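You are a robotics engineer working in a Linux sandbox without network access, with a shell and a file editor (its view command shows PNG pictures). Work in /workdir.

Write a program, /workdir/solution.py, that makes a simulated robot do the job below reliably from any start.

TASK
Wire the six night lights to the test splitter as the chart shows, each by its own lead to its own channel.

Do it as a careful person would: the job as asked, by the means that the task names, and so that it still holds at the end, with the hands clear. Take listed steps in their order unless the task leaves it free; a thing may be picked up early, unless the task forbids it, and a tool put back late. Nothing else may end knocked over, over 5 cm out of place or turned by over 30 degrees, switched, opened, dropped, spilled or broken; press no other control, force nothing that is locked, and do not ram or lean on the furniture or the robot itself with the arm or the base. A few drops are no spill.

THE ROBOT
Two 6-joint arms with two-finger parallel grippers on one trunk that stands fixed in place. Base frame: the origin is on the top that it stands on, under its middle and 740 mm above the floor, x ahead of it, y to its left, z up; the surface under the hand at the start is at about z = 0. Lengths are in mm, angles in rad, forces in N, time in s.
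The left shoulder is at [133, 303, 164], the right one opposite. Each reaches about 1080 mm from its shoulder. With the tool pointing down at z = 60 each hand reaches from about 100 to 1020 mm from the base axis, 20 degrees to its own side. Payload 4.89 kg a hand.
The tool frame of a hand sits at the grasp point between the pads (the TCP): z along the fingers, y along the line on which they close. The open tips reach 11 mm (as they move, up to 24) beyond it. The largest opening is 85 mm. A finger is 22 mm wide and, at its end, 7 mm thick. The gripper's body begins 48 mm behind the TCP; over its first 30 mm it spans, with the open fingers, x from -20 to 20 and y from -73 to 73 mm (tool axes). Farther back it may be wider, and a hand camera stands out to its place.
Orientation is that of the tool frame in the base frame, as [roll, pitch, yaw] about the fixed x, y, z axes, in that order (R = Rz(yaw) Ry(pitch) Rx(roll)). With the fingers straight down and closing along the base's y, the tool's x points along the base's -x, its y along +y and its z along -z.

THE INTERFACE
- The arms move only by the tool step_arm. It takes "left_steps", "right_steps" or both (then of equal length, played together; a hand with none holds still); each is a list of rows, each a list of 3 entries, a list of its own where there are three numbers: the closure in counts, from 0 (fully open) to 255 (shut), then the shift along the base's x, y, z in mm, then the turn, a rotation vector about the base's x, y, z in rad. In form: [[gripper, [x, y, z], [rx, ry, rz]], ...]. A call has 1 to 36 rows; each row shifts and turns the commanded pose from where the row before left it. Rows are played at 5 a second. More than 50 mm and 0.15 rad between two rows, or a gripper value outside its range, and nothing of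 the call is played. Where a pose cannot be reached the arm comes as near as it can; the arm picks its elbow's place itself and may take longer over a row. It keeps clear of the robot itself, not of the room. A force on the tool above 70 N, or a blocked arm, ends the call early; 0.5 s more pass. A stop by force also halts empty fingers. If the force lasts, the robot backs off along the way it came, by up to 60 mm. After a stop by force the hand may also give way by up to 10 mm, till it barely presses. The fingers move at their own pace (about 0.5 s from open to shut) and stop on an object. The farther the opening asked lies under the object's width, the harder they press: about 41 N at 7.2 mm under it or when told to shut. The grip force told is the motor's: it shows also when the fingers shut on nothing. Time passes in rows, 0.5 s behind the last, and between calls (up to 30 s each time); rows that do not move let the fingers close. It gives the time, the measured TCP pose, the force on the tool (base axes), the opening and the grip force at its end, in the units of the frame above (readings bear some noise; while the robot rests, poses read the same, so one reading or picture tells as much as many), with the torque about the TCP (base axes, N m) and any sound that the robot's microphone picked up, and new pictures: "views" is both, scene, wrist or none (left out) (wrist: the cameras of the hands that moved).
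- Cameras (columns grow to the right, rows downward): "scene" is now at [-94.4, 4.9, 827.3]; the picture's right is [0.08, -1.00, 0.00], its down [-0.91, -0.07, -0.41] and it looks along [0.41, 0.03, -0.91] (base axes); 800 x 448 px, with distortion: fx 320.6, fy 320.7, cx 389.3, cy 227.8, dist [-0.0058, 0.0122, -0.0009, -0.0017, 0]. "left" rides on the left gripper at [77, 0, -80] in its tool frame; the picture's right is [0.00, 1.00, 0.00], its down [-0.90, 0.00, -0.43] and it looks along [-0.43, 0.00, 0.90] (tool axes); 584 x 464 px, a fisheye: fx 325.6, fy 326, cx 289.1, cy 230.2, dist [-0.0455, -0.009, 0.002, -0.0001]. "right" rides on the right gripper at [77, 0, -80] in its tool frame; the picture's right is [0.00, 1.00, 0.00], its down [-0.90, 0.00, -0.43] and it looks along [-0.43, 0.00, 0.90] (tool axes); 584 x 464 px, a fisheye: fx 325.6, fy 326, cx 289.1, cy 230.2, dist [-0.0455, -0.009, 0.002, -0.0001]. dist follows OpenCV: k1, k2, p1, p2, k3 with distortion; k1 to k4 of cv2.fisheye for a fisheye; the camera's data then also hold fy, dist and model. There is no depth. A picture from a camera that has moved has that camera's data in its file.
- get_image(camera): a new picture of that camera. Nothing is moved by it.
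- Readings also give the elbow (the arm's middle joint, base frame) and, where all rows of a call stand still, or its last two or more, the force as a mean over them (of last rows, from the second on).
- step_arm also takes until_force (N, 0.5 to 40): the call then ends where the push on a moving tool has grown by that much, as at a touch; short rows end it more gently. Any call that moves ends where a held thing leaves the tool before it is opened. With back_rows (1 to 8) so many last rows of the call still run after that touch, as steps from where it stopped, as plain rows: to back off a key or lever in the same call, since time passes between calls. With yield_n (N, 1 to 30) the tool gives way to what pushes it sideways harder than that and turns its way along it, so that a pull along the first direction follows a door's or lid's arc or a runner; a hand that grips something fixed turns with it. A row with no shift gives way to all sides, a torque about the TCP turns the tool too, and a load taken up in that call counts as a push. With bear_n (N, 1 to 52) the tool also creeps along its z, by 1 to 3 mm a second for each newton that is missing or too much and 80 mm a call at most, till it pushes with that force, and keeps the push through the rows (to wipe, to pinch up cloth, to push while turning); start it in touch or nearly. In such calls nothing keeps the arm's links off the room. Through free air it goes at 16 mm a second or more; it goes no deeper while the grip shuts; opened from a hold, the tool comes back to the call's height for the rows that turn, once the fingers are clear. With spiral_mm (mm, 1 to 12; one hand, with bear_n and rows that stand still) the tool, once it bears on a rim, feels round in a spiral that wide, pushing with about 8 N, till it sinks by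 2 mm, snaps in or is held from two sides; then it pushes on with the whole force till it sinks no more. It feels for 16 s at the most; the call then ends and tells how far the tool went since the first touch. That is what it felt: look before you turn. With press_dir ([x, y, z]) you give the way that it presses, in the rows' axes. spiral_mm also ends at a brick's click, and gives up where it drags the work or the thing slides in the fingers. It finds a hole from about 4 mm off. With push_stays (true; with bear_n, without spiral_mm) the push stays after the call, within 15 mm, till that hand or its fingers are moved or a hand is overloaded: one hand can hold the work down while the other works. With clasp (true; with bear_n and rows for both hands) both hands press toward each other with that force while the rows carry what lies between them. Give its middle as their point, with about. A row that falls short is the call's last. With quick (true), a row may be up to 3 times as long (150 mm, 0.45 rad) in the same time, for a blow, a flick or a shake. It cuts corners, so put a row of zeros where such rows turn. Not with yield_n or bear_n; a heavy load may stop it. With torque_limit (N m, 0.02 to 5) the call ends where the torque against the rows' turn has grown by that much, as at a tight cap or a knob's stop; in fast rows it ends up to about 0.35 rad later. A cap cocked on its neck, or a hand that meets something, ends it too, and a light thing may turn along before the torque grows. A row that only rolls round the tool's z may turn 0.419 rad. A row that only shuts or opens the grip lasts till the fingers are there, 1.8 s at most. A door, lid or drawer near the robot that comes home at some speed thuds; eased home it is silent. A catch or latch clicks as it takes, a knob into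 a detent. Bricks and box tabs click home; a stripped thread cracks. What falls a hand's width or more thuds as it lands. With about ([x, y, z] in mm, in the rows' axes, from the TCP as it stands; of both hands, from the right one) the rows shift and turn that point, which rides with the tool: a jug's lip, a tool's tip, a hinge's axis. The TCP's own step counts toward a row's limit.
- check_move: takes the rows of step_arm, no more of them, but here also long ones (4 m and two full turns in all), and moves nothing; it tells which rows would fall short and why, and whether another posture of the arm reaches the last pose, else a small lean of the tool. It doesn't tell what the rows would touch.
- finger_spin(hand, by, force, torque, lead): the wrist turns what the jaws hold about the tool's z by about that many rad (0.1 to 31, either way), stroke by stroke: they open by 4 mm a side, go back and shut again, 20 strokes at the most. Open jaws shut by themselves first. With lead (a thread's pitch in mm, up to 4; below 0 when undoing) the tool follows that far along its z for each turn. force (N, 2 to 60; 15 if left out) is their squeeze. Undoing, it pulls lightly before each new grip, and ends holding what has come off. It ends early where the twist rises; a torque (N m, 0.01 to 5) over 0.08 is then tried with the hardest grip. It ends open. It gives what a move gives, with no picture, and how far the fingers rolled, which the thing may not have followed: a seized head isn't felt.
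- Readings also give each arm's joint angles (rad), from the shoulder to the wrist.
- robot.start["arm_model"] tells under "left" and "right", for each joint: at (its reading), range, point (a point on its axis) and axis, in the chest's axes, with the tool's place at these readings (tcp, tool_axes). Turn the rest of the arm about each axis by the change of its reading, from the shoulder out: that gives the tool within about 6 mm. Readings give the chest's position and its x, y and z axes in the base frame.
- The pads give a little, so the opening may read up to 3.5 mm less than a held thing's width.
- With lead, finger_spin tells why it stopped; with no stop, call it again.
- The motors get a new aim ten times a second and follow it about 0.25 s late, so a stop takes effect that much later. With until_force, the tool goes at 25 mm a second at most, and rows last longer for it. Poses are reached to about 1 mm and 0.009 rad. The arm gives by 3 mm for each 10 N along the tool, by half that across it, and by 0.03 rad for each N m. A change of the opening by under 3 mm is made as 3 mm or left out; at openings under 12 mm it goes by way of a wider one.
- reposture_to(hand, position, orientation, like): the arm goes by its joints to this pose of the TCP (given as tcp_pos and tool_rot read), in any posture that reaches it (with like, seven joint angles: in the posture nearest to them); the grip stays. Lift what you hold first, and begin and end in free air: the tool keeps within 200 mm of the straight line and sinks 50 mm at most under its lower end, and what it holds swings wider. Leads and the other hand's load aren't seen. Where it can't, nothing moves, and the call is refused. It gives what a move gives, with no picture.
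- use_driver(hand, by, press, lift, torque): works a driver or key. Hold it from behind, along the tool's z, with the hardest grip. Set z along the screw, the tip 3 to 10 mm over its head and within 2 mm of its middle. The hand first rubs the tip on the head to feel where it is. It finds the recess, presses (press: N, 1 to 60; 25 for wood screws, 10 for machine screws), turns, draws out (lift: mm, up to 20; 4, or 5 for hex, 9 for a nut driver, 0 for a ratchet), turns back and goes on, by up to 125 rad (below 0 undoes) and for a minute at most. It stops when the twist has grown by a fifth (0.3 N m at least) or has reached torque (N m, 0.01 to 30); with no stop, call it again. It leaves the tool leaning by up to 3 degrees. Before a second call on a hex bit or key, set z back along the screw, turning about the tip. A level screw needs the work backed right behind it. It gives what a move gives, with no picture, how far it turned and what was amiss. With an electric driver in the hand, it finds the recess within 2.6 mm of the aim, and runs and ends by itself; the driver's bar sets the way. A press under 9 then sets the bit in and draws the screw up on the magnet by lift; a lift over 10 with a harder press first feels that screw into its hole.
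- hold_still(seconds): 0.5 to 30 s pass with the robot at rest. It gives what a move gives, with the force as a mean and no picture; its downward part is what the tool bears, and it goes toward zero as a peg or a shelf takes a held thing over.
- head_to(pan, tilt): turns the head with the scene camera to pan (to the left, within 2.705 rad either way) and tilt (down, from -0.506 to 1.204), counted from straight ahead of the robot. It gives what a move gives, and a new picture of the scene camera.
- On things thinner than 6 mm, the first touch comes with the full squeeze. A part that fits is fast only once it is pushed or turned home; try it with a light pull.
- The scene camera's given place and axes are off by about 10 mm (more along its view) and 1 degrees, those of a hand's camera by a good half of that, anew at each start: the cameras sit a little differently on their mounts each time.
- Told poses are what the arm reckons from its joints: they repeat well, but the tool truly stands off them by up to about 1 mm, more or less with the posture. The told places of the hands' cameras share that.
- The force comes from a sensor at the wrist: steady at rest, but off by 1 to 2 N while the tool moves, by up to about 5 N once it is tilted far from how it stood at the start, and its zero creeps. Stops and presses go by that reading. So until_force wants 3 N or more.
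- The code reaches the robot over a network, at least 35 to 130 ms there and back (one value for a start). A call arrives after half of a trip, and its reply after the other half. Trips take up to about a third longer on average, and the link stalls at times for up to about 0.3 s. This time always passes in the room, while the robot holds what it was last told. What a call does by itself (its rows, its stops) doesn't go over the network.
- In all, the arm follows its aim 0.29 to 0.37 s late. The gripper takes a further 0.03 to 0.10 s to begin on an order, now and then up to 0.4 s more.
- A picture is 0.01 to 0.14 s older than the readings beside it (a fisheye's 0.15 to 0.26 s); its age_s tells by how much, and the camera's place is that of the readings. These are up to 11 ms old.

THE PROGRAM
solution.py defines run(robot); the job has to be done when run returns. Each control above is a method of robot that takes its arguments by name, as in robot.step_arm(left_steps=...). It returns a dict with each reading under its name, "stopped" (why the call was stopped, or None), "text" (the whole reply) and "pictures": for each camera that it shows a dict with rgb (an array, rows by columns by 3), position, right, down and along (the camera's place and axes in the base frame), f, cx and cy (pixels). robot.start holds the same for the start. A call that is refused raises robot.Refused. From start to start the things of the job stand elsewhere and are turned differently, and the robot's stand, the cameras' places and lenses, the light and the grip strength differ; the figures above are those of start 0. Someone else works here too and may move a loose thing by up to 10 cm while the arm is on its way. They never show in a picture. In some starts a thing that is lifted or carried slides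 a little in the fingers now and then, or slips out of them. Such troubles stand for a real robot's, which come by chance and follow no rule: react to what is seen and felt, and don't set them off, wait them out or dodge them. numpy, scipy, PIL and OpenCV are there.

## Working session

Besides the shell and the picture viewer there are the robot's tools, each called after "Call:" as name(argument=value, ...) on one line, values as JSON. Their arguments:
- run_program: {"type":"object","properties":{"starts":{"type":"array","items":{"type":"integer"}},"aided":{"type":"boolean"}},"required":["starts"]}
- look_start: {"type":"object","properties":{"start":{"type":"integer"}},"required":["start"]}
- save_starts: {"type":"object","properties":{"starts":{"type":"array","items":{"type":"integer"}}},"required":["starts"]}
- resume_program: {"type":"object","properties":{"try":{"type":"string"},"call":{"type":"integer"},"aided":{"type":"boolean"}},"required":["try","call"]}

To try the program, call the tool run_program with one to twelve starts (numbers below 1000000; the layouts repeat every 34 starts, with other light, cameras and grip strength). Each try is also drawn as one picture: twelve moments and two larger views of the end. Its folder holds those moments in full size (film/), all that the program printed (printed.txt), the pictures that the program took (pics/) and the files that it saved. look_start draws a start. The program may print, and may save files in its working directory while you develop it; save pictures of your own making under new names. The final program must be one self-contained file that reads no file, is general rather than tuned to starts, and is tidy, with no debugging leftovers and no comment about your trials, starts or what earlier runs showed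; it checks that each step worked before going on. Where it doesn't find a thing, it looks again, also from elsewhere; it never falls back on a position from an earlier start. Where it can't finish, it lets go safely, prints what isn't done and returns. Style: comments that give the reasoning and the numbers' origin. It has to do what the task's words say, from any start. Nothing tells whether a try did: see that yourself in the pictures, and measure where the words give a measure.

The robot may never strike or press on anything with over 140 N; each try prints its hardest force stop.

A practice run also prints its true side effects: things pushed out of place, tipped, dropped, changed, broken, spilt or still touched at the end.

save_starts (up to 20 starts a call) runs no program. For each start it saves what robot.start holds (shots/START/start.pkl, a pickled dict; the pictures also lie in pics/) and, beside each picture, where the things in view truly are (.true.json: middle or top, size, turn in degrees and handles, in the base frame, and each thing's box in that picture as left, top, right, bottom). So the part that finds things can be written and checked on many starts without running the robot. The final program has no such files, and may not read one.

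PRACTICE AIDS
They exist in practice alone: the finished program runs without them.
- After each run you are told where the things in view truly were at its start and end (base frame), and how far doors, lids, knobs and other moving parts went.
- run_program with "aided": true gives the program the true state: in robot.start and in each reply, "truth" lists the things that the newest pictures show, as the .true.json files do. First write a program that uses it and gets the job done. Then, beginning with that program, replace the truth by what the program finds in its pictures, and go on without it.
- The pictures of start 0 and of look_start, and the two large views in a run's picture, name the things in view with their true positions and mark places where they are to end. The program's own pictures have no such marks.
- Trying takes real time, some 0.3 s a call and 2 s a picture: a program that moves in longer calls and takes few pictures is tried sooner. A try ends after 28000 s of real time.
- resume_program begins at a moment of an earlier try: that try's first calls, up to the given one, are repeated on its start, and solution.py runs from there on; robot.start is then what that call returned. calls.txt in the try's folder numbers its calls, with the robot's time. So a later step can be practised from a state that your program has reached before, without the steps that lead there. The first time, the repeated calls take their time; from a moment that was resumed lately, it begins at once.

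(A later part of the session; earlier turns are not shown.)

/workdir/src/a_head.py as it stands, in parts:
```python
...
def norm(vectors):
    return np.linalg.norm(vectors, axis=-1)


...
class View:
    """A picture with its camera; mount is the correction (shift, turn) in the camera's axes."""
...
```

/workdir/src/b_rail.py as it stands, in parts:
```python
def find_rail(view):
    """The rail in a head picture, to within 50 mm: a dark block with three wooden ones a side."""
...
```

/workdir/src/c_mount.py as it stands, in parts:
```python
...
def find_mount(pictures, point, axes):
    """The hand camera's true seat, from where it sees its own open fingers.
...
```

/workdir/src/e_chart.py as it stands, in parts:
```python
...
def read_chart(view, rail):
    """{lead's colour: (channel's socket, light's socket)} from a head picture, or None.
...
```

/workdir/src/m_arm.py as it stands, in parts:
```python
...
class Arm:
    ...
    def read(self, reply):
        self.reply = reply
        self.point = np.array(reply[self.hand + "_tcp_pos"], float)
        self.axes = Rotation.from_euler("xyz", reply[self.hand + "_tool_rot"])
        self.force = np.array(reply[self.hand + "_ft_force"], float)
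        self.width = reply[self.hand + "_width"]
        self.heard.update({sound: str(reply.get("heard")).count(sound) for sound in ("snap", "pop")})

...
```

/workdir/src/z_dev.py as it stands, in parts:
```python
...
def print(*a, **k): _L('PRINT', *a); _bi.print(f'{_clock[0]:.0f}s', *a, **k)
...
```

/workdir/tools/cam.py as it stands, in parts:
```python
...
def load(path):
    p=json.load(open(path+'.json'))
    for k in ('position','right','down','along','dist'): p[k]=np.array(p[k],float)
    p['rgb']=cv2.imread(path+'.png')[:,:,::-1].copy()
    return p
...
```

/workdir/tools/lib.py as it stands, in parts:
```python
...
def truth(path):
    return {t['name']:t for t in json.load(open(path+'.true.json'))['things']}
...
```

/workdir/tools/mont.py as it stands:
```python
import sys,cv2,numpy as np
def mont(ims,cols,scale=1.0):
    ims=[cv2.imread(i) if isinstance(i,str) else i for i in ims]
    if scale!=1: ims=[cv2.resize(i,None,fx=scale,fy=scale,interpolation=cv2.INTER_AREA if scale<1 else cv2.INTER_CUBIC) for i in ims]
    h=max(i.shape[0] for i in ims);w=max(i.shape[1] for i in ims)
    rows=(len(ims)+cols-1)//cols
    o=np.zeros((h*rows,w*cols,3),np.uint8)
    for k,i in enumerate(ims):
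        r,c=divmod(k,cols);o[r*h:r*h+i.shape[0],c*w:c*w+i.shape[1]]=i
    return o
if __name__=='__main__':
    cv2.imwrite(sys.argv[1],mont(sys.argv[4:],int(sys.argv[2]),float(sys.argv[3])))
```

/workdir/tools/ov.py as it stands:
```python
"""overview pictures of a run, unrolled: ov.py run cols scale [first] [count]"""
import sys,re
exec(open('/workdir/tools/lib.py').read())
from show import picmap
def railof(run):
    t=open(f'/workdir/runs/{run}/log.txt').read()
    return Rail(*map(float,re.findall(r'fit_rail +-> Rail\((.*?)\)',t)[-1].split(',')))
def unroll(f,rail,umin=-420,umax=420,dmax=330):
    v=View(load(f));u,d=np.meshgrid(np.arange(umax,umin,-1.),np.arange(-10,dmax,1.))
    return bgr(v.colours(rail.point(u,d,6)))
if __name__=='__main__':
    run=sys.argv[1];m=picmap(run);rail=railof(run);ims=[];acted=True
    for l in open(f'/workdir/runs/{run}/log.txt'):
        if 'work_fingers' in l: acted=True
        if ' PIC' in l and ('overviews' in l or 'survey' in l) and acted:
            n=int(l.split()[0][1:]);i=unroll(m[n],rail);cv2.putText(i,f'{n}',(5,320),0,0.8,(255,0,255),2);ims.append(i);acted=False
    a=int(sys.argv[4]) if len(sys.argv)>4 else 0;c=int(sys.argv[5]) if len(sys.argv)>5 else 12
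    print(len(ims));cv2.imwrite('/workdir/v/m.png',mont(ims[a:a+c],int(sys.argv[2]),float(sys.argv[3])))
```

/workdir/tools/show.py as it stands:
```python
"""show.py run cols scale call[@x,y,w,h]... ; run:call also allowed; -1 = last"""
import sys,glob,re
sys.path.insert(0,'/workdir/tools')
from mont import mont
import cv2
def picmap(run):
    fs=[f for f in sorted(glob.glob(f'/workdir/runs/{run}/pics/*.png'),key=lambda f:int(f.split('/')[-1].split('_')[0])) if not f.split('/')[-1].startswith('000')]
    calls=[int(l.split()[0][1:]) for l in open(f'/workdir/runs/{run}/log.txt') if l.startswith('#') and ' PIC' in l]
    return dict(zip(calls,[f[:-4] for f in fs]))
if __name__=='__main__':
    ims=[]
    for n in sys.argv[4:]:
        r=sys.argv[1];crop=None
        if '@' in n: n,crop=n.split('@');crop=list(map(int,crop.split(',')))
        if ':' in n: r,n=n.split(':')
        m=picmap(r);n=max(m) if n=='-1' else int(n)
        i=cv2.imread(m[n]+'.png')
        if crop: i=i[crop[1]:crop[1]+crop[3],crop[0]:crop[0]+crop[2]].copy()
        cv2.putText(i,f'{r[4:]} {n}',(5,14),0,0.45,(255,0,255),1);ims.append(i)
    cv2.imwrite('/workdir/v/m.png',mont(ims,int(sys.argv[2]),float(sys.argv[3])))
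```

View /workdir/v/m.png

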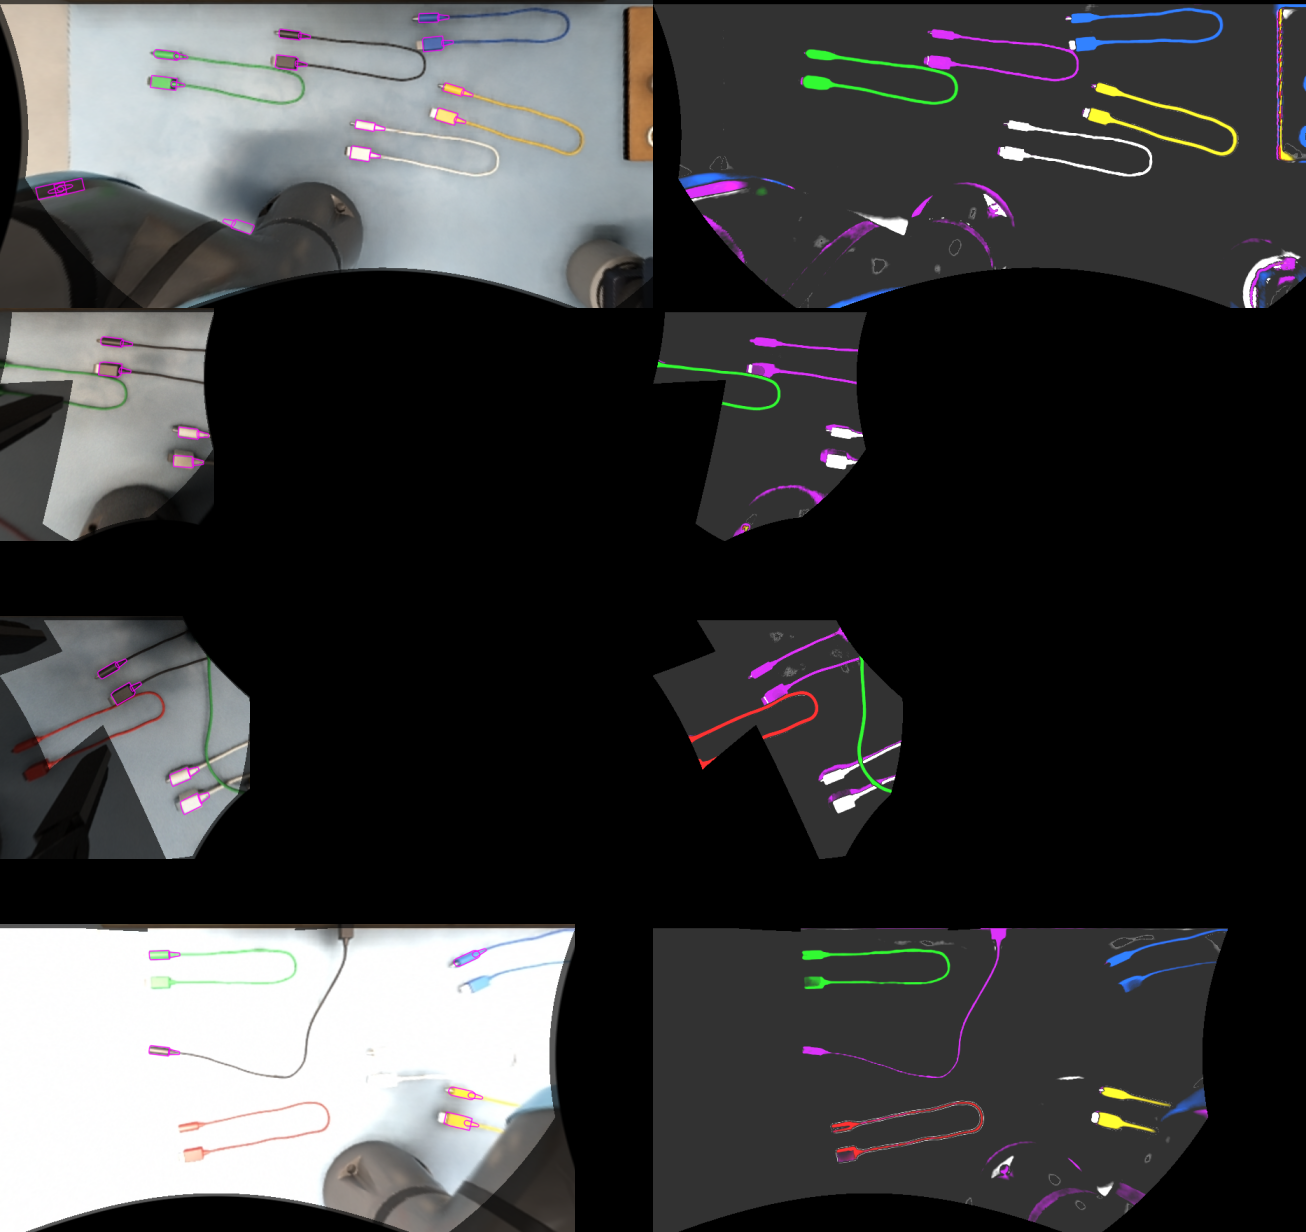

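```bash
cd /workdir && cat > tools/t_head.py <<'EOF'
exec(open('/workdir/tools/lib.py').read())
from multiprocessing import Pool
CH={'blue':(0,8),'black':(1,6),'red':(2,7),'green':(3,11),'yellow':(4,9),'white':(5,10)}
def job(s):
    st=pickle.load(open(f'/workdir/shots/{s}/start.pkl','rb'));v=View(st['pictures']['scene'])
    r=find_rail(v);c=read_chart(v,r)
    T=truth(f'/workdir/shots/{s}/pics/000_scene');t=next((t for n,t in T.items() if 'splitter' in n),None)
    fits=[]
    for h in('left','right'):
        fits.append(round(float(find_mount([st['pictures'][h]],np.array(st[h+'_tcp_pos']),Rotation.from_euler('xyz',st[h+'_tool_rot']))[1]),2))
    return s,None if t is None else (r.origin[:2]-t['centre'][:2]).round().tolist(),round(np.degrees(r.yaw)),'ok' if c==CH else c,fits
if __name__=='__main__':
    R=Pool(2).map(job,range(200,300))
    E=np.array([r[1] for r in R if r[1]]);print(len(E),np.percentile(E,[0,5,50,95,100],axis=0));m=np.median(E,0)
    print(collections.Counter(str(r[3]) for r in R))
    for r in R:
        if r[3]!='ok' or r[1] and norm(r[1]-m)>35 or abs(r[2])>3: print(r)
    print(np.percentile([r[4] for r in R],[0,5,25,50],axis=0))
EOF
(timeout 3000 python tools/t_head.py > v/head.txt 2>&1 &) ; python tools/mock.py 1 | tail -3
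```

```text
 take right blue flat True 0 10.0 17.0
29 3.4 {0, 1, 3, 4, 5, 6, 9, 11} {0, 1, 3, 4, 5, 6, 9, 11}
Not done: the blue lead's round plug, the red lead's flat plug, the red lead's round plug, the white lead's round plug.
```

Call:
run_program(starts=[102,134,277,122,123,124,126,128,129,130,131,133], aided=true)

```text
start 102: the program ran to its end; ended at 853 s after 322 calls; force stops 0; side effects: none; picture: runs/031_start102/film.png
truly, at the start (base frame, mm): black lead middle [301.0, 2.0, 2.0]; black flat plug middle [300.0, 119.0, 6.0], turned 171.0 degrees; black round plug middle [339.0, 113.0, 6.0], turned 171.0 degrees; red lead middle [84.0, 177.0, 2.0]; red flat plug middle [71.0, 293.0, 6.0], turned 176.0 degrees; red round plug middle [111.0, 291.0, 6.0], turned 176.0 degrees; blue lead middle [298.0, -212.0, 2.0]; blue flat plug middle [302.0, -95.0, 6.0], turned 169.0 degrees; blue round plug middle [341.0, -103.0, 6.0], turned 168.0 degrees; yellow lead middle [191.0, -189.0, 2.0]; yellow flat plug middle [161.0, -76.0, 6.0], turned -175.0 degrees; yellow round plug middle [201.0, -72.0, 6.0], turned -175.0 degrees; white lead middle [219.0, 77.0, 2.0]; white flat plug middle [193.0, 191.0, 6.0], turned -177.0 degrees; white round plug middle [233.0, 193.0, 6.0], turned -177.0 degrees; green lead middle [324.0, 220.0, 2.0]
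truly, at the end (base frame, mm): black lead middle [322.0, 276.0, 14.0]; black flat plug middle [380.0, 128.0, 32.0], turned 86.0 degrees; black round plug middle [381.0, 418.0, 33.0], turned 90.0 degrees; red lead middle [286.0, 213.0, 17.0]; red flat plug middle [381.0, 96.0, 33.0], turned 90.0 degrees; red round plug middle [381.0, 325.0, 33.0], turned -89.0 degrees; blue lead middle [279.0, 188.0, 15.0]; blue flat plug middle [380.0, 158.0, 33.0], turned 90.0 degrees; blue round plug middle [381.0, 232.0, 33.0], turned 90.0 degrees; yellow lead middle [270.0, -20.0, 12.0]; yellow flat plug middle [381.0, 34.0, 33.0], turned 89.0 degrees; yellow round plug middle [381.0, -72.0, 33.0], turned 90.0 degrees; white lead middle [275.0, -79.0, 16.0]; white flat plug middle [381.0, 2.0, 33.0], turned 91.0 degrees; white round plug middle [381.0, -165.0, 33.0], turned 90.0 degrees; green lead middle [317.0, -98.0, 15.0]
852s All six lights are wired.

start 134: the program ran to its end; ended at 904 s after 322 calls; force stops 0; side effects: none; picture: runs/031_start134/film.png
truly, at the start (base frame, mm): black lead middle [306.0, 399.0, 2.0]; black flat plug middle [320.0, 517.0, 6.0], turned 155.0 degrees; black round plug middle [356.0, 500.0, 6.0], turned 155.0 degrees; red lead middle [158.0, 572.0, 2.0]; red flat plug middle [118.0, 682.0, 6.0], turned -170.0 degrees; red round plug middle [157.0, 689.0, 6.0], turned -170.0 degrees; blue lead middle [412.0, 172.0, 2.0]; blue flat plug middle [361.0, 274.0, 6.0], turned -155.0 degrees; blue round plug middle [397.0, 291.0, 6.0], turned -155.0 degrees; yellow lead middle [160.0, 191.0, 2.0]; yellow flat plug middle [166.0, 307.0, 6.0], turned 167.0 degrees; yellow round plug middle [205.0, 299.0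, 6.0], turned 167.0 degrees; white lead middle [251.0, 295.0, 2.0]; white flat plug middle [224.0, 408.0, 6.0], turned -176.0 degrees; white round plug middle [264.0, 411.0, 6.0], turned -176.0 degrees; green lead middle [387.0, 616.0, 2.0]
truly, at the end (base frame, mm): black lead middle [355.0, 624.0, 16.0]; black flat plug middle [431.0, 477.0, 33.0], turned 87.0 degrees; black round plug middle [431.0, 768.0, 33.0], turned -90.0 degrees; red lead middle [348.0, 556.0, 29.0]; red flat plug middle [431.0, 446.0, 33.0], turned 90.0 degrees; red round plug middle [431.0, 675.0, 33.0], turned 91.0 degrees; blue lead middle [322.0, 537.0, 24.0]; blue flat plug middle [431.0, 507.0, 33.0], turned 90.0 degrees; blue round plug middle [431.0, 582.0, 33.0], turned -90.0 degrees; yellow lead middle [321.0, 335.0, 13.0]; yellow flat plug middle [431.0, 384.0, 33.0], turned 90.0 degrees; yellow round plug middle [431.0, 278.0, 33.0], turned 90.0 degrees; white lead middle [326.0, 271.0, 13.0]; white flat plug middle [431.0, 353.0, 33.0], turned 90.0 degrees; white round plug middle [431.0, 185.0, 33.0], turned 90.0 degrees; green lead middle [367.0, 252.0, 15.0]
904s All six lights are wired.

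start 277: the program ran to its end; ended at 825 s after 304 calls; force stops 0; side effects: none; picture: runs/031_start277/film.png
truly, at the start (base frame, mm): black lead middle [386.0, 291.0, 2.0]; black flat plug middle [329.0, 393.0, 6.0], turned -160.0 degrees; black round plug middle [366.0, 406.0, 6.0], turned -160.0 degrees; red lead middle [254.0, 548.0, 2.0]; red flat plug middle [189.0, 645.0, 6.0], turned -156.0 degrees; red round plug middle [225.0, 661.0, 6.0], turned -156.0 degrees; blue lead middle [334.0, -6.0, 2.0]; blue flat plug middle [325.0, 110.0, 6.0], turned 166.0 degrees; blue round plug middle [364.0, 101.0, 6.0], turned 166.0 degrees; yellow lead middle [254.0, 45.0, 2.0]; yellow flat plug middle [247.0, 162.0, 6.0], turned 174.0 degrees; yellow round plug middle [287.0, 157.0, 6.0], turned 174.0 degrees; white lead middle [316.0, 278.0, 2.0]; white flat plug middle [234.0, 361.0, 6.0], turned -145.0 degrees; white round plug middle [267.0, 384.0, 6.0], turned -145.0 degrees; green lead middle [414.0, 541.0, 2.0]
truly, at the end (base frame, mm): black lead middle [355.0, 523.0, 15.0]; black flat plug middle [431.0, 377.0, 33.0], turned 88.0 degrees; red lead middle [334.0, 458.0, 26.0]; red flat plug middle [431.0, 346.0, 33.0], turned -90.0 degrees; red round plug middle [431.0, 575.0, 33.0], turned 90.0 degrees; blue lead middle [333.0, 466.0, 24.0]; blue flat plug middle [431.0, 407.0, 33.0], turned 90.0 degrees; blue round plug middle [431.0, 482.0, 33.0], turned -90.0 degrees; yellow lead middle [320.0, 227.0, 13.0]; yellow flat plug middle [431.0, 283.0, 33.0], turned 90.0 degrees; yellow round plug middle [431.0, 178.0, 33.0], turned 90.0 degrees; white lead middle [325.0, 170.0, 16.0]; white flat plug middle [431.0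, 252.0, 33.0], turned 91.0 degrees; white round plug middle [431.0, 85.0, 33.0], turned 90.0 degrees; green lead middle [367.0, 153.0, 16.0]; green flat plug middle [431.0, 314.0, 33.0], turned 92.0 degrees
825s All six lights are wired.

start 122: the program ran to its end; ended at 692 s after 258 calls; force stops 0; side effects: none; picture: runs/031_start122/film.png
truly, at the start (base frame, mm): black lead middle [362.0, 112.0, 2.0]; black flat plug middle [371.0, 228.0, 6.0], turned 166.0 degrees; black round plug middle [410.0, 218.0, 6.0], turned 166.0 degrees; red lead middle [183.0, 309.0, 2.0]; red flat plug middle [219.0, 420.0, 6.0], turned 152.0 degrees; red round plug middle [254.0, 402.0, 6.0], turned 152.0 degrees; blue lead middle [341.0, -216.0, 2.0]; blue flat plug middle [339.0, -106.0, 6.0], turned 168.0 degrees; blue round plug middle [378.0, -114.0, 6.0], turned 168.0 degrees; yellow lead middle [146.0, -117.0, 2.0]; yellow flat plug middle [165.0, -1.0, 6.0], turned 161.0 degrees; yellow round plug middle [203.0, -14.0, 6.0], turned 161.0 degrees; white lead middle [216.0, 96.0, 2.0]; white flat plug middle [200.0, 211.0, 6.0], turned 178.0 degrees; white round plug middle [240.0, 210.0, 6.0], turned 178.0 degrees; green lead middle [353.0, 321.0, 2.0]
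truly, at the end (base frame, mm): black lead middle [356.0, 327.0, 23.0]; black flat plug middle [431.0, 177.0, 33.0], turned 87.0 degrees; red lead middle [336.0, 257.0, 18.0]; red flat plug middle [431.0, 146.0, 33.0], turned -90.0 degrees; red round plug middle [431.0, 375.0, 33.0], turned 90.0 degrees; blue lead middle [336.0, 239.0, 16.0]; blue flat plug middle [431.0, 208.0, 33.0], turned 89.0 degrees; blue round plug middle [431.0, 282.0, 33.0], turned 90.0 degrees; yellow lead middle [320.0, 35.0, 13.0]; yellow flat plug middle [430.0, 85.0, 32.0], turned 86.0 degrees; yellow round plug middle [431.0, -22.0, 33.0], turned 89.0 degrees; white lead middle [325.0, -35.0, 15.0]; white flat plug middle [431.0, 53.0, 33.0], turned 90.0 degrees; white round plug middle [430.0, -115.0, 33.0], turned 90.0 degrees; green lead middle [367.0, -48.0, 15.0]; green flat plug middle [431.0, 114.0, 33.0], turned 92.0 degrees
692s All six lights are wired.

start 123: the program ran to its end; ended at 769 s after 290 calls; force stops 0; side effects: none; picture: runs/031_start123/film.png
truly, at the start (base frame, mm): black lead middle [405.0, 106.0, 2.0]; black flat plug middle [348.0, 206.0, 6.0], turned -155.0 degrees; black round plug middle [385.0, 222.0, 6.0], turned -155.0 degrees; red lead middle [253.0, 282.0, 2.0]; red flat plug middle [201.0, 387.0, 6.0], turned -164.0 degrees; red round plug middle [239.0, 399.0, 6.0], turned -164.0 degrees; blue lead middle [370.0, -167.0, 2.0]; blue flat plug middle [327.0, -59.0, 6.0], turned -168.0 degrees; blue round plug middle [366.0, -50.0, 6.0], turned -168.0 degrees; yellow lead middle [186.0, -55.0, 2.0]; yellow flat plug middle [155.0, 58.0, 6.0], turned -175.0 degrees; yellow round plug middle [195.0, 62.0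, 6.0], turned -175.0 degrees; white lead middle [272.0, 54.0, 2.0]; white flat plug middle [202.0, 147.0, 6.0], turned -153.0 degrees; white round plug middle [238.0, 165.0, 6.0], turned -153.0 degrees; green lead middle [333.0, 303.0, 2.0]
truly, at the end (base frame, mm): black lead middle [381.0, 322.0, 20.0]; black flat plug middle [431.0, 177.0, 33.0], turned 88.0 degrees; black round plug middle [431.0, 468.0, 33.0], turned 90.0 degrees; red lead middle [352.0, 271.0, 14.0]; red flat plug middle [431.0, 146.0, 33.0], turned 90.0 degrees; red round plug middle [431.0, 375.0, 33.0], turned 90.0 degrees; blue lead middle [355.0, 297.0, 14.0]; blue flat plug middle [431.0, 208.0, 33.0], turned 89.0 degrees; blue round plug middle [431.0, 282.0, 33.0], turned 90.0 degrees; yellow lead middle [320.0, 34.0, 13.0]; yellow flat plug middle [431.0, 84.0, 33.0], turned 90.0 degrees; yellow round plug middle [431.0, -22.0, 33.0], turned 90.0 degrees; white lead middle [325.0, -31.0, 13.0]; white flat plug middle [431.0, 52.0, 33.0], turned 92.0 degrees; white round plug middle [431.0, -115.0, 33.0], turned 90.0 degrees; green lead middle [367.0, -48.0, 15.0]
769s All six lights are wired.

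start 124: the program ran to its end; ended at 745 s after 297 calls; force stops 0; side effects: none; picture: runs/031_start124/film.png
truly, at the start (base frame, mm): black lead middle [380.0, 343.0, 2.0]; black flat plug middle [358.0, 441.0, 6.0], turned -152.0 degrees; black round plug middle [394.0, 460.0, 6.0], turned -152.0 degrees; red lead middle [314.0, 588.0, 2.0]; red flat plug middle [251.0, 686.0, 6.0], turned -157.0 degrees; red round plug middle [288.0, 702.0, 6.0], turned -157.0 degrees; blue lead middle [409.0, 138.0, 2.0]; blue flat plug middle [355.0, 237.0, 6.0], turned -153.0 degrees; blue round plug middle [390.0, 256.0, 6.0], turned -153.0 degrees; yellow lead middle [181.0, 115.0, 2.0]; yellow flat plug middle [203.0, 230.0, 6.0], turned 159.0 degrees; yellow round plug middle [241.0, 216.0, 6.0], turned 159.0 degrees; white lead middle [231.0, 318.0, 2.0]; white flat plug middle [185.0, 425.0, 6.0], turned -167.0 degrees; white round plug middle [224.0, 434.0, 6.0], turned -167.0 degrees; green lead middle [372.0, 622.0, 2.0]
truly, at the end (base frame, mm): black lead middle [374.0, 627.0, 12.0]; black flat plug middle [431.0, 477.0, 33.0], turned 88.0 degrees; black round plug middle [431.0, 768.0, 33.0], turned 91.0 degrees; red lead middle [335.0, 565.0, 14.0]; red flat plug middle [430.0, 446.0, 33.0], turned 89.0 degrees; red round plug middle [431.0, 675.0, 33.0], turned -90.0 degrees; blue lead middle [341.0, 571.0, 32.0]; blue flat plug middle [431.0, 507.0, 33.0], turned 90.0 degrees; blue round plug middle [431.0, 582.0, 33.0], turned 90.0 degrees; yellow lead middle [320.0, 330.0, 13.0]; yellow flat plug middle [430.0, 385.0, 33.0], turned 85.0 degrees; yellow round plug middle [431.0, 278.0, 33.0], turned 90.0 degrees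; white lead middle [325.0, 267.0, 15.0]; white flat plug middle [431.0, 353.0, 33.0], turned 90.0 degrees; white round plug middle [431.0, 185.0, 33.0], turned 90.0 degrees; green lead middle [365.0, 251.0, 14.0]
745s All six lights are wired.

start 126: the program ran to its end; ended at 868 s after 333 calls; force stops 0; side effects: none; picture: runs/031_start126/film.png
truly, at the start (base frame, mm): black lead middle [293.0, 95.0, 3.0]; black flat plug middle [330.0, 207.0, 6.0], turned 152.0 degrees; black round plug middle [365.0, 185.0, 6.0], turned 154.0 degrees; red lead middle [229.0, 245.0, 2.0]; red flat plug middle [222.0, 362.0, 6.0], turned 173.0 degrees; red round plug middle [262.0, 357.0, 6.0], turned 173.0 degrees; blue lead middle [370.0, -213.0, 2.0]; blue flat plug middle [373.0, -123.0, 6.0], turned -156.0 degrees; blue round plug middle [409.0, -106.0, 6.0], turned -156.0 degrees; yellow lead middle [271.0, -166.0, 2.0]; yellow flat plug middle [224.0, -59.0, 6.0], turned -166.0 degrees; yellow round plug middle [263.0, -49.0, 6.0], turned -166.0 degrees; white lead middle [300.0, 12.0, 4.0]; white flat plug middle [220.0, 95.0, 6.0], turned -145.0 degrees; white round plug middle [251.0, 119.0, 6.0], turned -150.0 degrees; green lead middle [313.0, 284.0, 2.0]
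truly, at the end (base frame, mm): black lead middle [398.0, 336.0, 12.0]; black flat plug middle [430.0, 178.0, 32.0], turned 86.0 degrees; black round plug middle [431.0, 468.0, 33.0], turned 90.0 degrees; red lead middle [376.0, 269.0, 12.0]; red flat plug middle [431.0, 146.0, 33.0], turned 90.0 degrees; red round plug middle [431.0, 375.0, 33.0], turned 90.0 degrees; blue lead middle [385.0, 305.0, 16.0]; blue flat plug middle [431.0, 208.0, 33.0], turned 89.0 degrees; blue round plug middle [431.0, 282.0, 33.0], turned 90.0 degrees; yellow lead middle [320.0, 34.0, 12.0]; yellow flat plug middle [430.0, 85.0, 33.0], turned 86.0 degrees; yellow round plug middle [431.0, -22.0, 33.0], turned 90.0 degrees; white lead middle [326.0, -28.0, 20.0]; white flat plug middle [430.0, 53.0, 33.0], turned 90.0 degrees; white round plug middle [431.0, -115.0, 33.0], turned 91.0 degrees; green lead middle [368.0, -46.0, 15.0]
868s All six lights are wired.

start 128: the program ran to its end; ended at 963 s after 359 calls; force stops 0; side effects: none; picture: runs/031_start128/film.png
truly, at the start (base frame, mm): black lead middle [356.0, 90.0, 2.0]; black flat plug middle [311.0, 197.0, 6.0], turned -167.0 degrees; black round plug middle [350.0, 206.0, 6.0], turned -167.0 degrees; red lead middle [200.0, 210.0, 2.0]; red flat plug middle [115.0, 291.0, 6.0], turned -143.0 degrees; red round plug middle [147.0, 315.0, 6.0], turned -143.0 degrees; blue lead middle [258.0, -253.0, 3.0]; blue flat plug middle [306.0, -142.0, 6.0], turned 155.0 degrees; blue round plug middle [327.0, -167.0, 6.0], turned 153.0 degrees; yellow lead middle [212.0, -246.0, 3.0]; yellow flat plug middle [203.0, -129.0, 6.0], turned 176.0 degrees; yellow round plug middle [227.0, -133.0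, 6.0], turned -175.0 degrees; white lead middle [121.0, -7.0, 2.0]; white flat plug middle [154.0, 104.0, 6.0], turned 154.0 degrees; white round plug middle [190.0, 87.0, 6.0], turned 154.0 degrees; green lead middle [294.0, 249.0, 2.0]
truly, at the end (base frame, mm): black lead middle [310.0, 275.0, 21.0]; black flat plug middle [381.0, 126.0, 33.0], turned 92.0 degrees; black round plug middle [381.0, 418.0, 33.0], turned -90.0 degrees; red lead middle [302.0, 216.0, 15.0]; red flat plug middle [381.0, 96.0, 33.0], turned 90.0 degrees; red round plug middle [381.0, 325.0, 33.0], turned 90.0 degrees; blue lead middle [281.0, 215.0, 15.0]; blue flat plug middle [381.0, 157.0, 33.0], turned 90.0 degrees; blue round plug middle [381.0, 232.0, 33.0], turned 90.0 degrees; yellow lead middle [272.0, -25.0, 12.0]; yellow flat plug middle [381.0, 34.0, 33.0], turned 89.0 degrees; yellow round plug middle [381.0, -72.0, 33.0], turned 91.0 degrees; white lead middle [275.0, -80.0, 15.0]; white flat plug middle [381.0, 3.0, 33.0], turned 90.0 degrees; white round plug middle [381.0, -165.0, 33.0], turned 90.0 degrees; green lead middle [320.0, -95.0, 15.0]
963s All six lights are wired.

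start 129: the program ran to its end; ended at 856 s after 331 calls; force stops 0; side effects: none; picture: runs/031_start129/film.png
truly, at the start (base frame, mm): black lead middle [291.0, -35.0, 2.0]; black flat plug middle [264.0, 78.0, 6.0], turned -177.0 degrees; black round plug middle [304.0, 81.0, 6.0], turned -177.0 degrees; red lead middle [196.0, 198.0, 2.0]; red flat plug middle [198.0, 315.0, 6.0], turned 169.0 degrees; red round plug middle [237.0, 308.0, 6.0], turned 169.0 degrees; blue lead middle [313.0, -251.0, 2.0]; blue flat plug middle [317.0, -139.0, 6.0], turned 179.0 degrees; blue round plug middle [357.0, -140.0, 6.0], turned 179.0 degrees; yellow lead middle [215.0, -236.0, 2.0]; yellow flat plug middle [189.0, -122.0, 6.0], turned -177.0 degrees; yellow round plug middle [229.0, -120.0, 6.0], turned -177.0 degrees; white lead middle [208.0, -45.0, 2.0]; white flat plug middle [159.0, 42.0, 6.0], turned -158.0 degrees; white round plug middle [196.0, 57.0, 6.0], turned -158.0 degrees; green lead middle [306.0, 240.0, 2.0]
truly, at the end (base frame, mm): black lead middle [320.0, 275.0, 12.0]; black flat plug middle [380.0, 128.0, 33.0], turned 86.0 degrees; black round plug middle [381.0, 418.0, 33.0], turned 90.0 degrees; red lead middle [302.0, 224.0, 12.0]; red flat plug middle [381.0, 96.0, 33.0], turned 90.0 degrees; red round plug middle [381.0, 325.0, 33.0], turned 90.0 degrees; blue lead middle [306.0, 246.0, 15.0]; blue flat plug middle [380.0, 158.0, 33.0], turned 87.0 degrees; blue round plug middle [381.0, 232.0, 33.0], turned 91.0 degrees; yellow lead middle [271.0, -26.0, 12.0]; yellow flat plug middle [381.0, 34.0, 33.0], turned 90.0 degrees; yellow round plug middle [381.0, -72.0, 33.0], turned 90.0 degrees; white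 lead middle [284.0, -75.0, 15.0]; white flat plug middle [381.0, 3.0, 33.0], turned 90.0 degrees; white round plug middle [381.0, -165.0, 33.0], turned 90.0 degrees; green lead middle [342.0, -106.0, 20.0]
384s Trying again: the blue flat plug didn't go in.
856s All six lights are wired.

start 130: the program ran to its end; ended at 758 s after 288 calls; force stops 0; side effects: none; picture: runs/031_start130/film.png
truly, at the start (base frame, mm): black lead middle [332.0, 217.0, 2.0]; black flat plug middle [365.0, 329.0, 6.0], turned 154.0 degrees; black round plug middle [401.0, 311.0, 6.0], turned 154.0 degrees; red lead middle [234.0, 566.0, 2.0]; red flat plug middle [154.0, 651.0, 6.0], turned -147.0 degrees; red round plug middle [187.0, 673.0, 6.0], turned -147.0 degrees; blue lead middle [340.0, -6.0, 2.0]; blue flat plug middle [345.0, 109.0, 6.0], turned 165.0 degrees; blue round plug middle [383.0, 98.0, 6.0], turned 165.0 degrees; yellow lead middle [244.0, 68.0, 2.0]; yellow flat plug middle [189.0, 171.0, 6.0], turned -162.0 degrees; yellow round plug middle [227.0, 184.0, 6.0], turned -162.0 degrees; white lead middle [244.0, 213.0, 2.0]; white flat plug middle [188.0, 315.0, 6.0], turned -160.0 degrees; white round plug middle [226.0, 329.0, 6.0], turned -160.0 degrees; green lead middle [380.0, 457.0, 2.0]
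truly, at the end (base frame, mm): black lead middle [356.0, 523.0, 15.0]; black flat plug middle [431.0, 377.0, 33.0], turned 88.0 degrees; black round plug middle [431.0, 668.0, 33.0], turned -89.0 degrees; red lead middle [333.0, 462.0, 18.0]; red flat plug middle [431.0, 346.0, 33.0], turned -91.0 degrees; red round plug middle [431.0, 575.0, 33.0], turned -90.0 degrees; blue lead middle [325.0, 463.0, 28.0]; blue flat plug middle [431.0, 407.0, 33.0], turned 90.0 degrees; blue round plug middle [431.0, 482.0, 33.0], turned -90.0 degrees; yellow lead middle [320.0, 232.0, 13.0]; yellow flat plug middle [431.0, 284.0, 33.0], turned 89.0 degrees; yellow round plug middle [431.0, 178.0, 33.0], turned 90.0 degrees; white lead middle [325.0, 169.0, 16.0]; white flat plug middle [431.0, 252.0, 33.0], turned 91.0 degrees; white round plug middle [431.0, 85.0, 33.0], turned 90.0 degrees; green lead middle [370.0, 155.0, 16.0]
758s All six lights are wired.

start 131: the program ran to its end; ended at 891 s after 337 calls; force stops 0; side effects: none; picture: runs/031_start131/film.png
truly, at the start (base frame, mm): black lead middle [290.0, 224.0, 2.0]; black flat plug middle [330.0, 333.0, 6.0], turned 150.0 degrees; black round plug middle [365.0, 313.0, 6.0], turned 150.0 degrees; red lead middle [243.0, 553.0, 2.0]; red flat plug middle [212.0, 666.0, 6.0], turned -175.0 degrees; red round plug middle [252.0, 670.0, 6.0], turned -175.0 degrees; blue lead middle [402.0, 22.0, 2.0]; blue flat plug middle [365.0, 133.0, 6.0], turned -171.0 degrees; blue round plug middle [405.0, 139.0, 6.0], turned -171.0 degrees; yellow lead middle [174.0, 59.0, 2.0]; yellow flat plug middle [174.0, 176.0, 6.0], turned 170.0 degrees; yellow round plug middle [214.0, 169.0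, 6.0], turned 170.0 degrees; white lead middle [221.0, 314.0, 2.0]; white flat plug middle [231.0, 430.0, 6.0], turned 165.0 degrees; white round plug middle [270.0, 420.0, 6.0], turned 165.0 degrees; green lead middle [351.0, 553.0, 2.0]
truly, at the end (base frame, mm): black lead middle [357.0, 520.0, 20.0]; black flat plug middle [431.0, 376.0, 33.0], turned 92.0 degrees; black round plug middle [431.0, 668.0, 33.0], turned -90.0 degrees; red lead middle [357.0, 461.0, 19.0]; red flat plug middle [431.0, 346.0, 33.0], turned 89.0 degrees; red round plug middle [431.0, 575.0, 33.0], turned 91.0 degrees; blue lead middle [321.0, 450.0, 20.0]; blue flat plug middle [431.0, 407.0, 33.0], turned 90.0 degrees; blue round plug middle [431.0, 482.0, 33.0], turned -90.0 degrees; yellow lead middle [320.0, 233.0, 14.0]; yellow flat plug middle [431.0, 284.0, 33.0], turned 90.0 degrees; yellow round plug middle [431.0, 178.0, 33.0], turned 90.0 degrees; white lead middle [324.0, 165.0, 17.0]; white flat plug middle [431.0, 252.0, 33.0], turned 92.0 degrees; white round plug middle [431.0, 85.0, 33.0], turned 90.0 degrees; green lead middle [366.0, 152.0, 15.0]
266s Trying again: a finger came down on something.
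282s Trying again: a finger came down on something.
557s Trying again: no hold on the blue lead is in reach.
560s Trying again: no hold on the blue lead is in reach.
563s Trying again: no hold on the blue lead is in reach.
891s All six lights are wired.

start 133: the program ran to its end; ended at 929 s after 356 calls; force stops 0; side effects: none; picture: runs/031_start133/film.png
truly, at the start (base frame, mm): black lead middle [356.0, -1.0, 2.0]; black flat plug middle [349.0, 94.0, 6.0], turned -160.0 degrees; black round plug middle [387.0, 108.0, 6.0], turned -160.0 degrees; red lead middle [305.0, 292.0, 2.0]; red flat plug middle [229.0, 381.0, 6.0], turned -150.0 degrees; red round plug middle [264.0, 401.0, 6.0], turned -150.0 degrees; blue lead middle [378.0, -201.0, 3.0]; blue flat plug middle [320.0, -101.0, 6.0], turned -161.0 degrees; blue round plug middle [358.0, -88.0, 6.0], turned -161.0 degrees; yellow lead middle [328.0, -125.0, 2.0]; yellow flat plug middle [257.0, -33.0, 6.0], turned -152.0 degrees; yellow round plug middle [292.0, -14.0, 6.0], turned -152.0 degrees; white lead middle [194.0, 4.0, 2.0]; white flat plug middle [176.0, 119.0, 6.0], turned 179.0 degrees; white round plug middle [216.0, 119.0, 6.0], turned 179.0 degrees; green lead middle [404.0, 351.0, 2.0]
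truly, at the end (base frame, mm): black lead middle [370.0, 323.0, 20.0]; black flat plug middle [431.0, 177.0, 33.0], turned 88.0 degrees; black round plug middle [431.0, 468.0, 33.0], turned -89.0 degrees; red lead middle [358.0, 275.0, 17.0]; red flat plug middle [431.0, 146.0, 33.0], turned 90.0 degrees; red round plug middle [431.0, 375.0, 33.0], turned 90.0 degrees; blue lead middle [346.0, 260.0, 11.0]; blue flat plug middle [431.0, 208.0, 34.0], turned -90.0 degrees; blue round plug middle [431.0, 282.0, 33.0], turned 90.0 degrees; yellow lead middle [327.0, 9.0, 14.0]; yellow flat plug middle [431.0, 84.0, 33.0], turned -90.0 degrees; yellow round plug middle [431.0, -22.0, 33.0], turned 92.0 degrees; white lead middle [324.0, -33.0, 14.0]; white flat plug middle [431.0, 52.0, 33.0], turned 93.0 degrees; white round plug middle [431.0, -115.0, 33.0], turned 89.0 degrees; green lead middle [391.0, -56.0, 21.0]
742s Trying again: a finger came down on something.
929s All six lights are wired.
```

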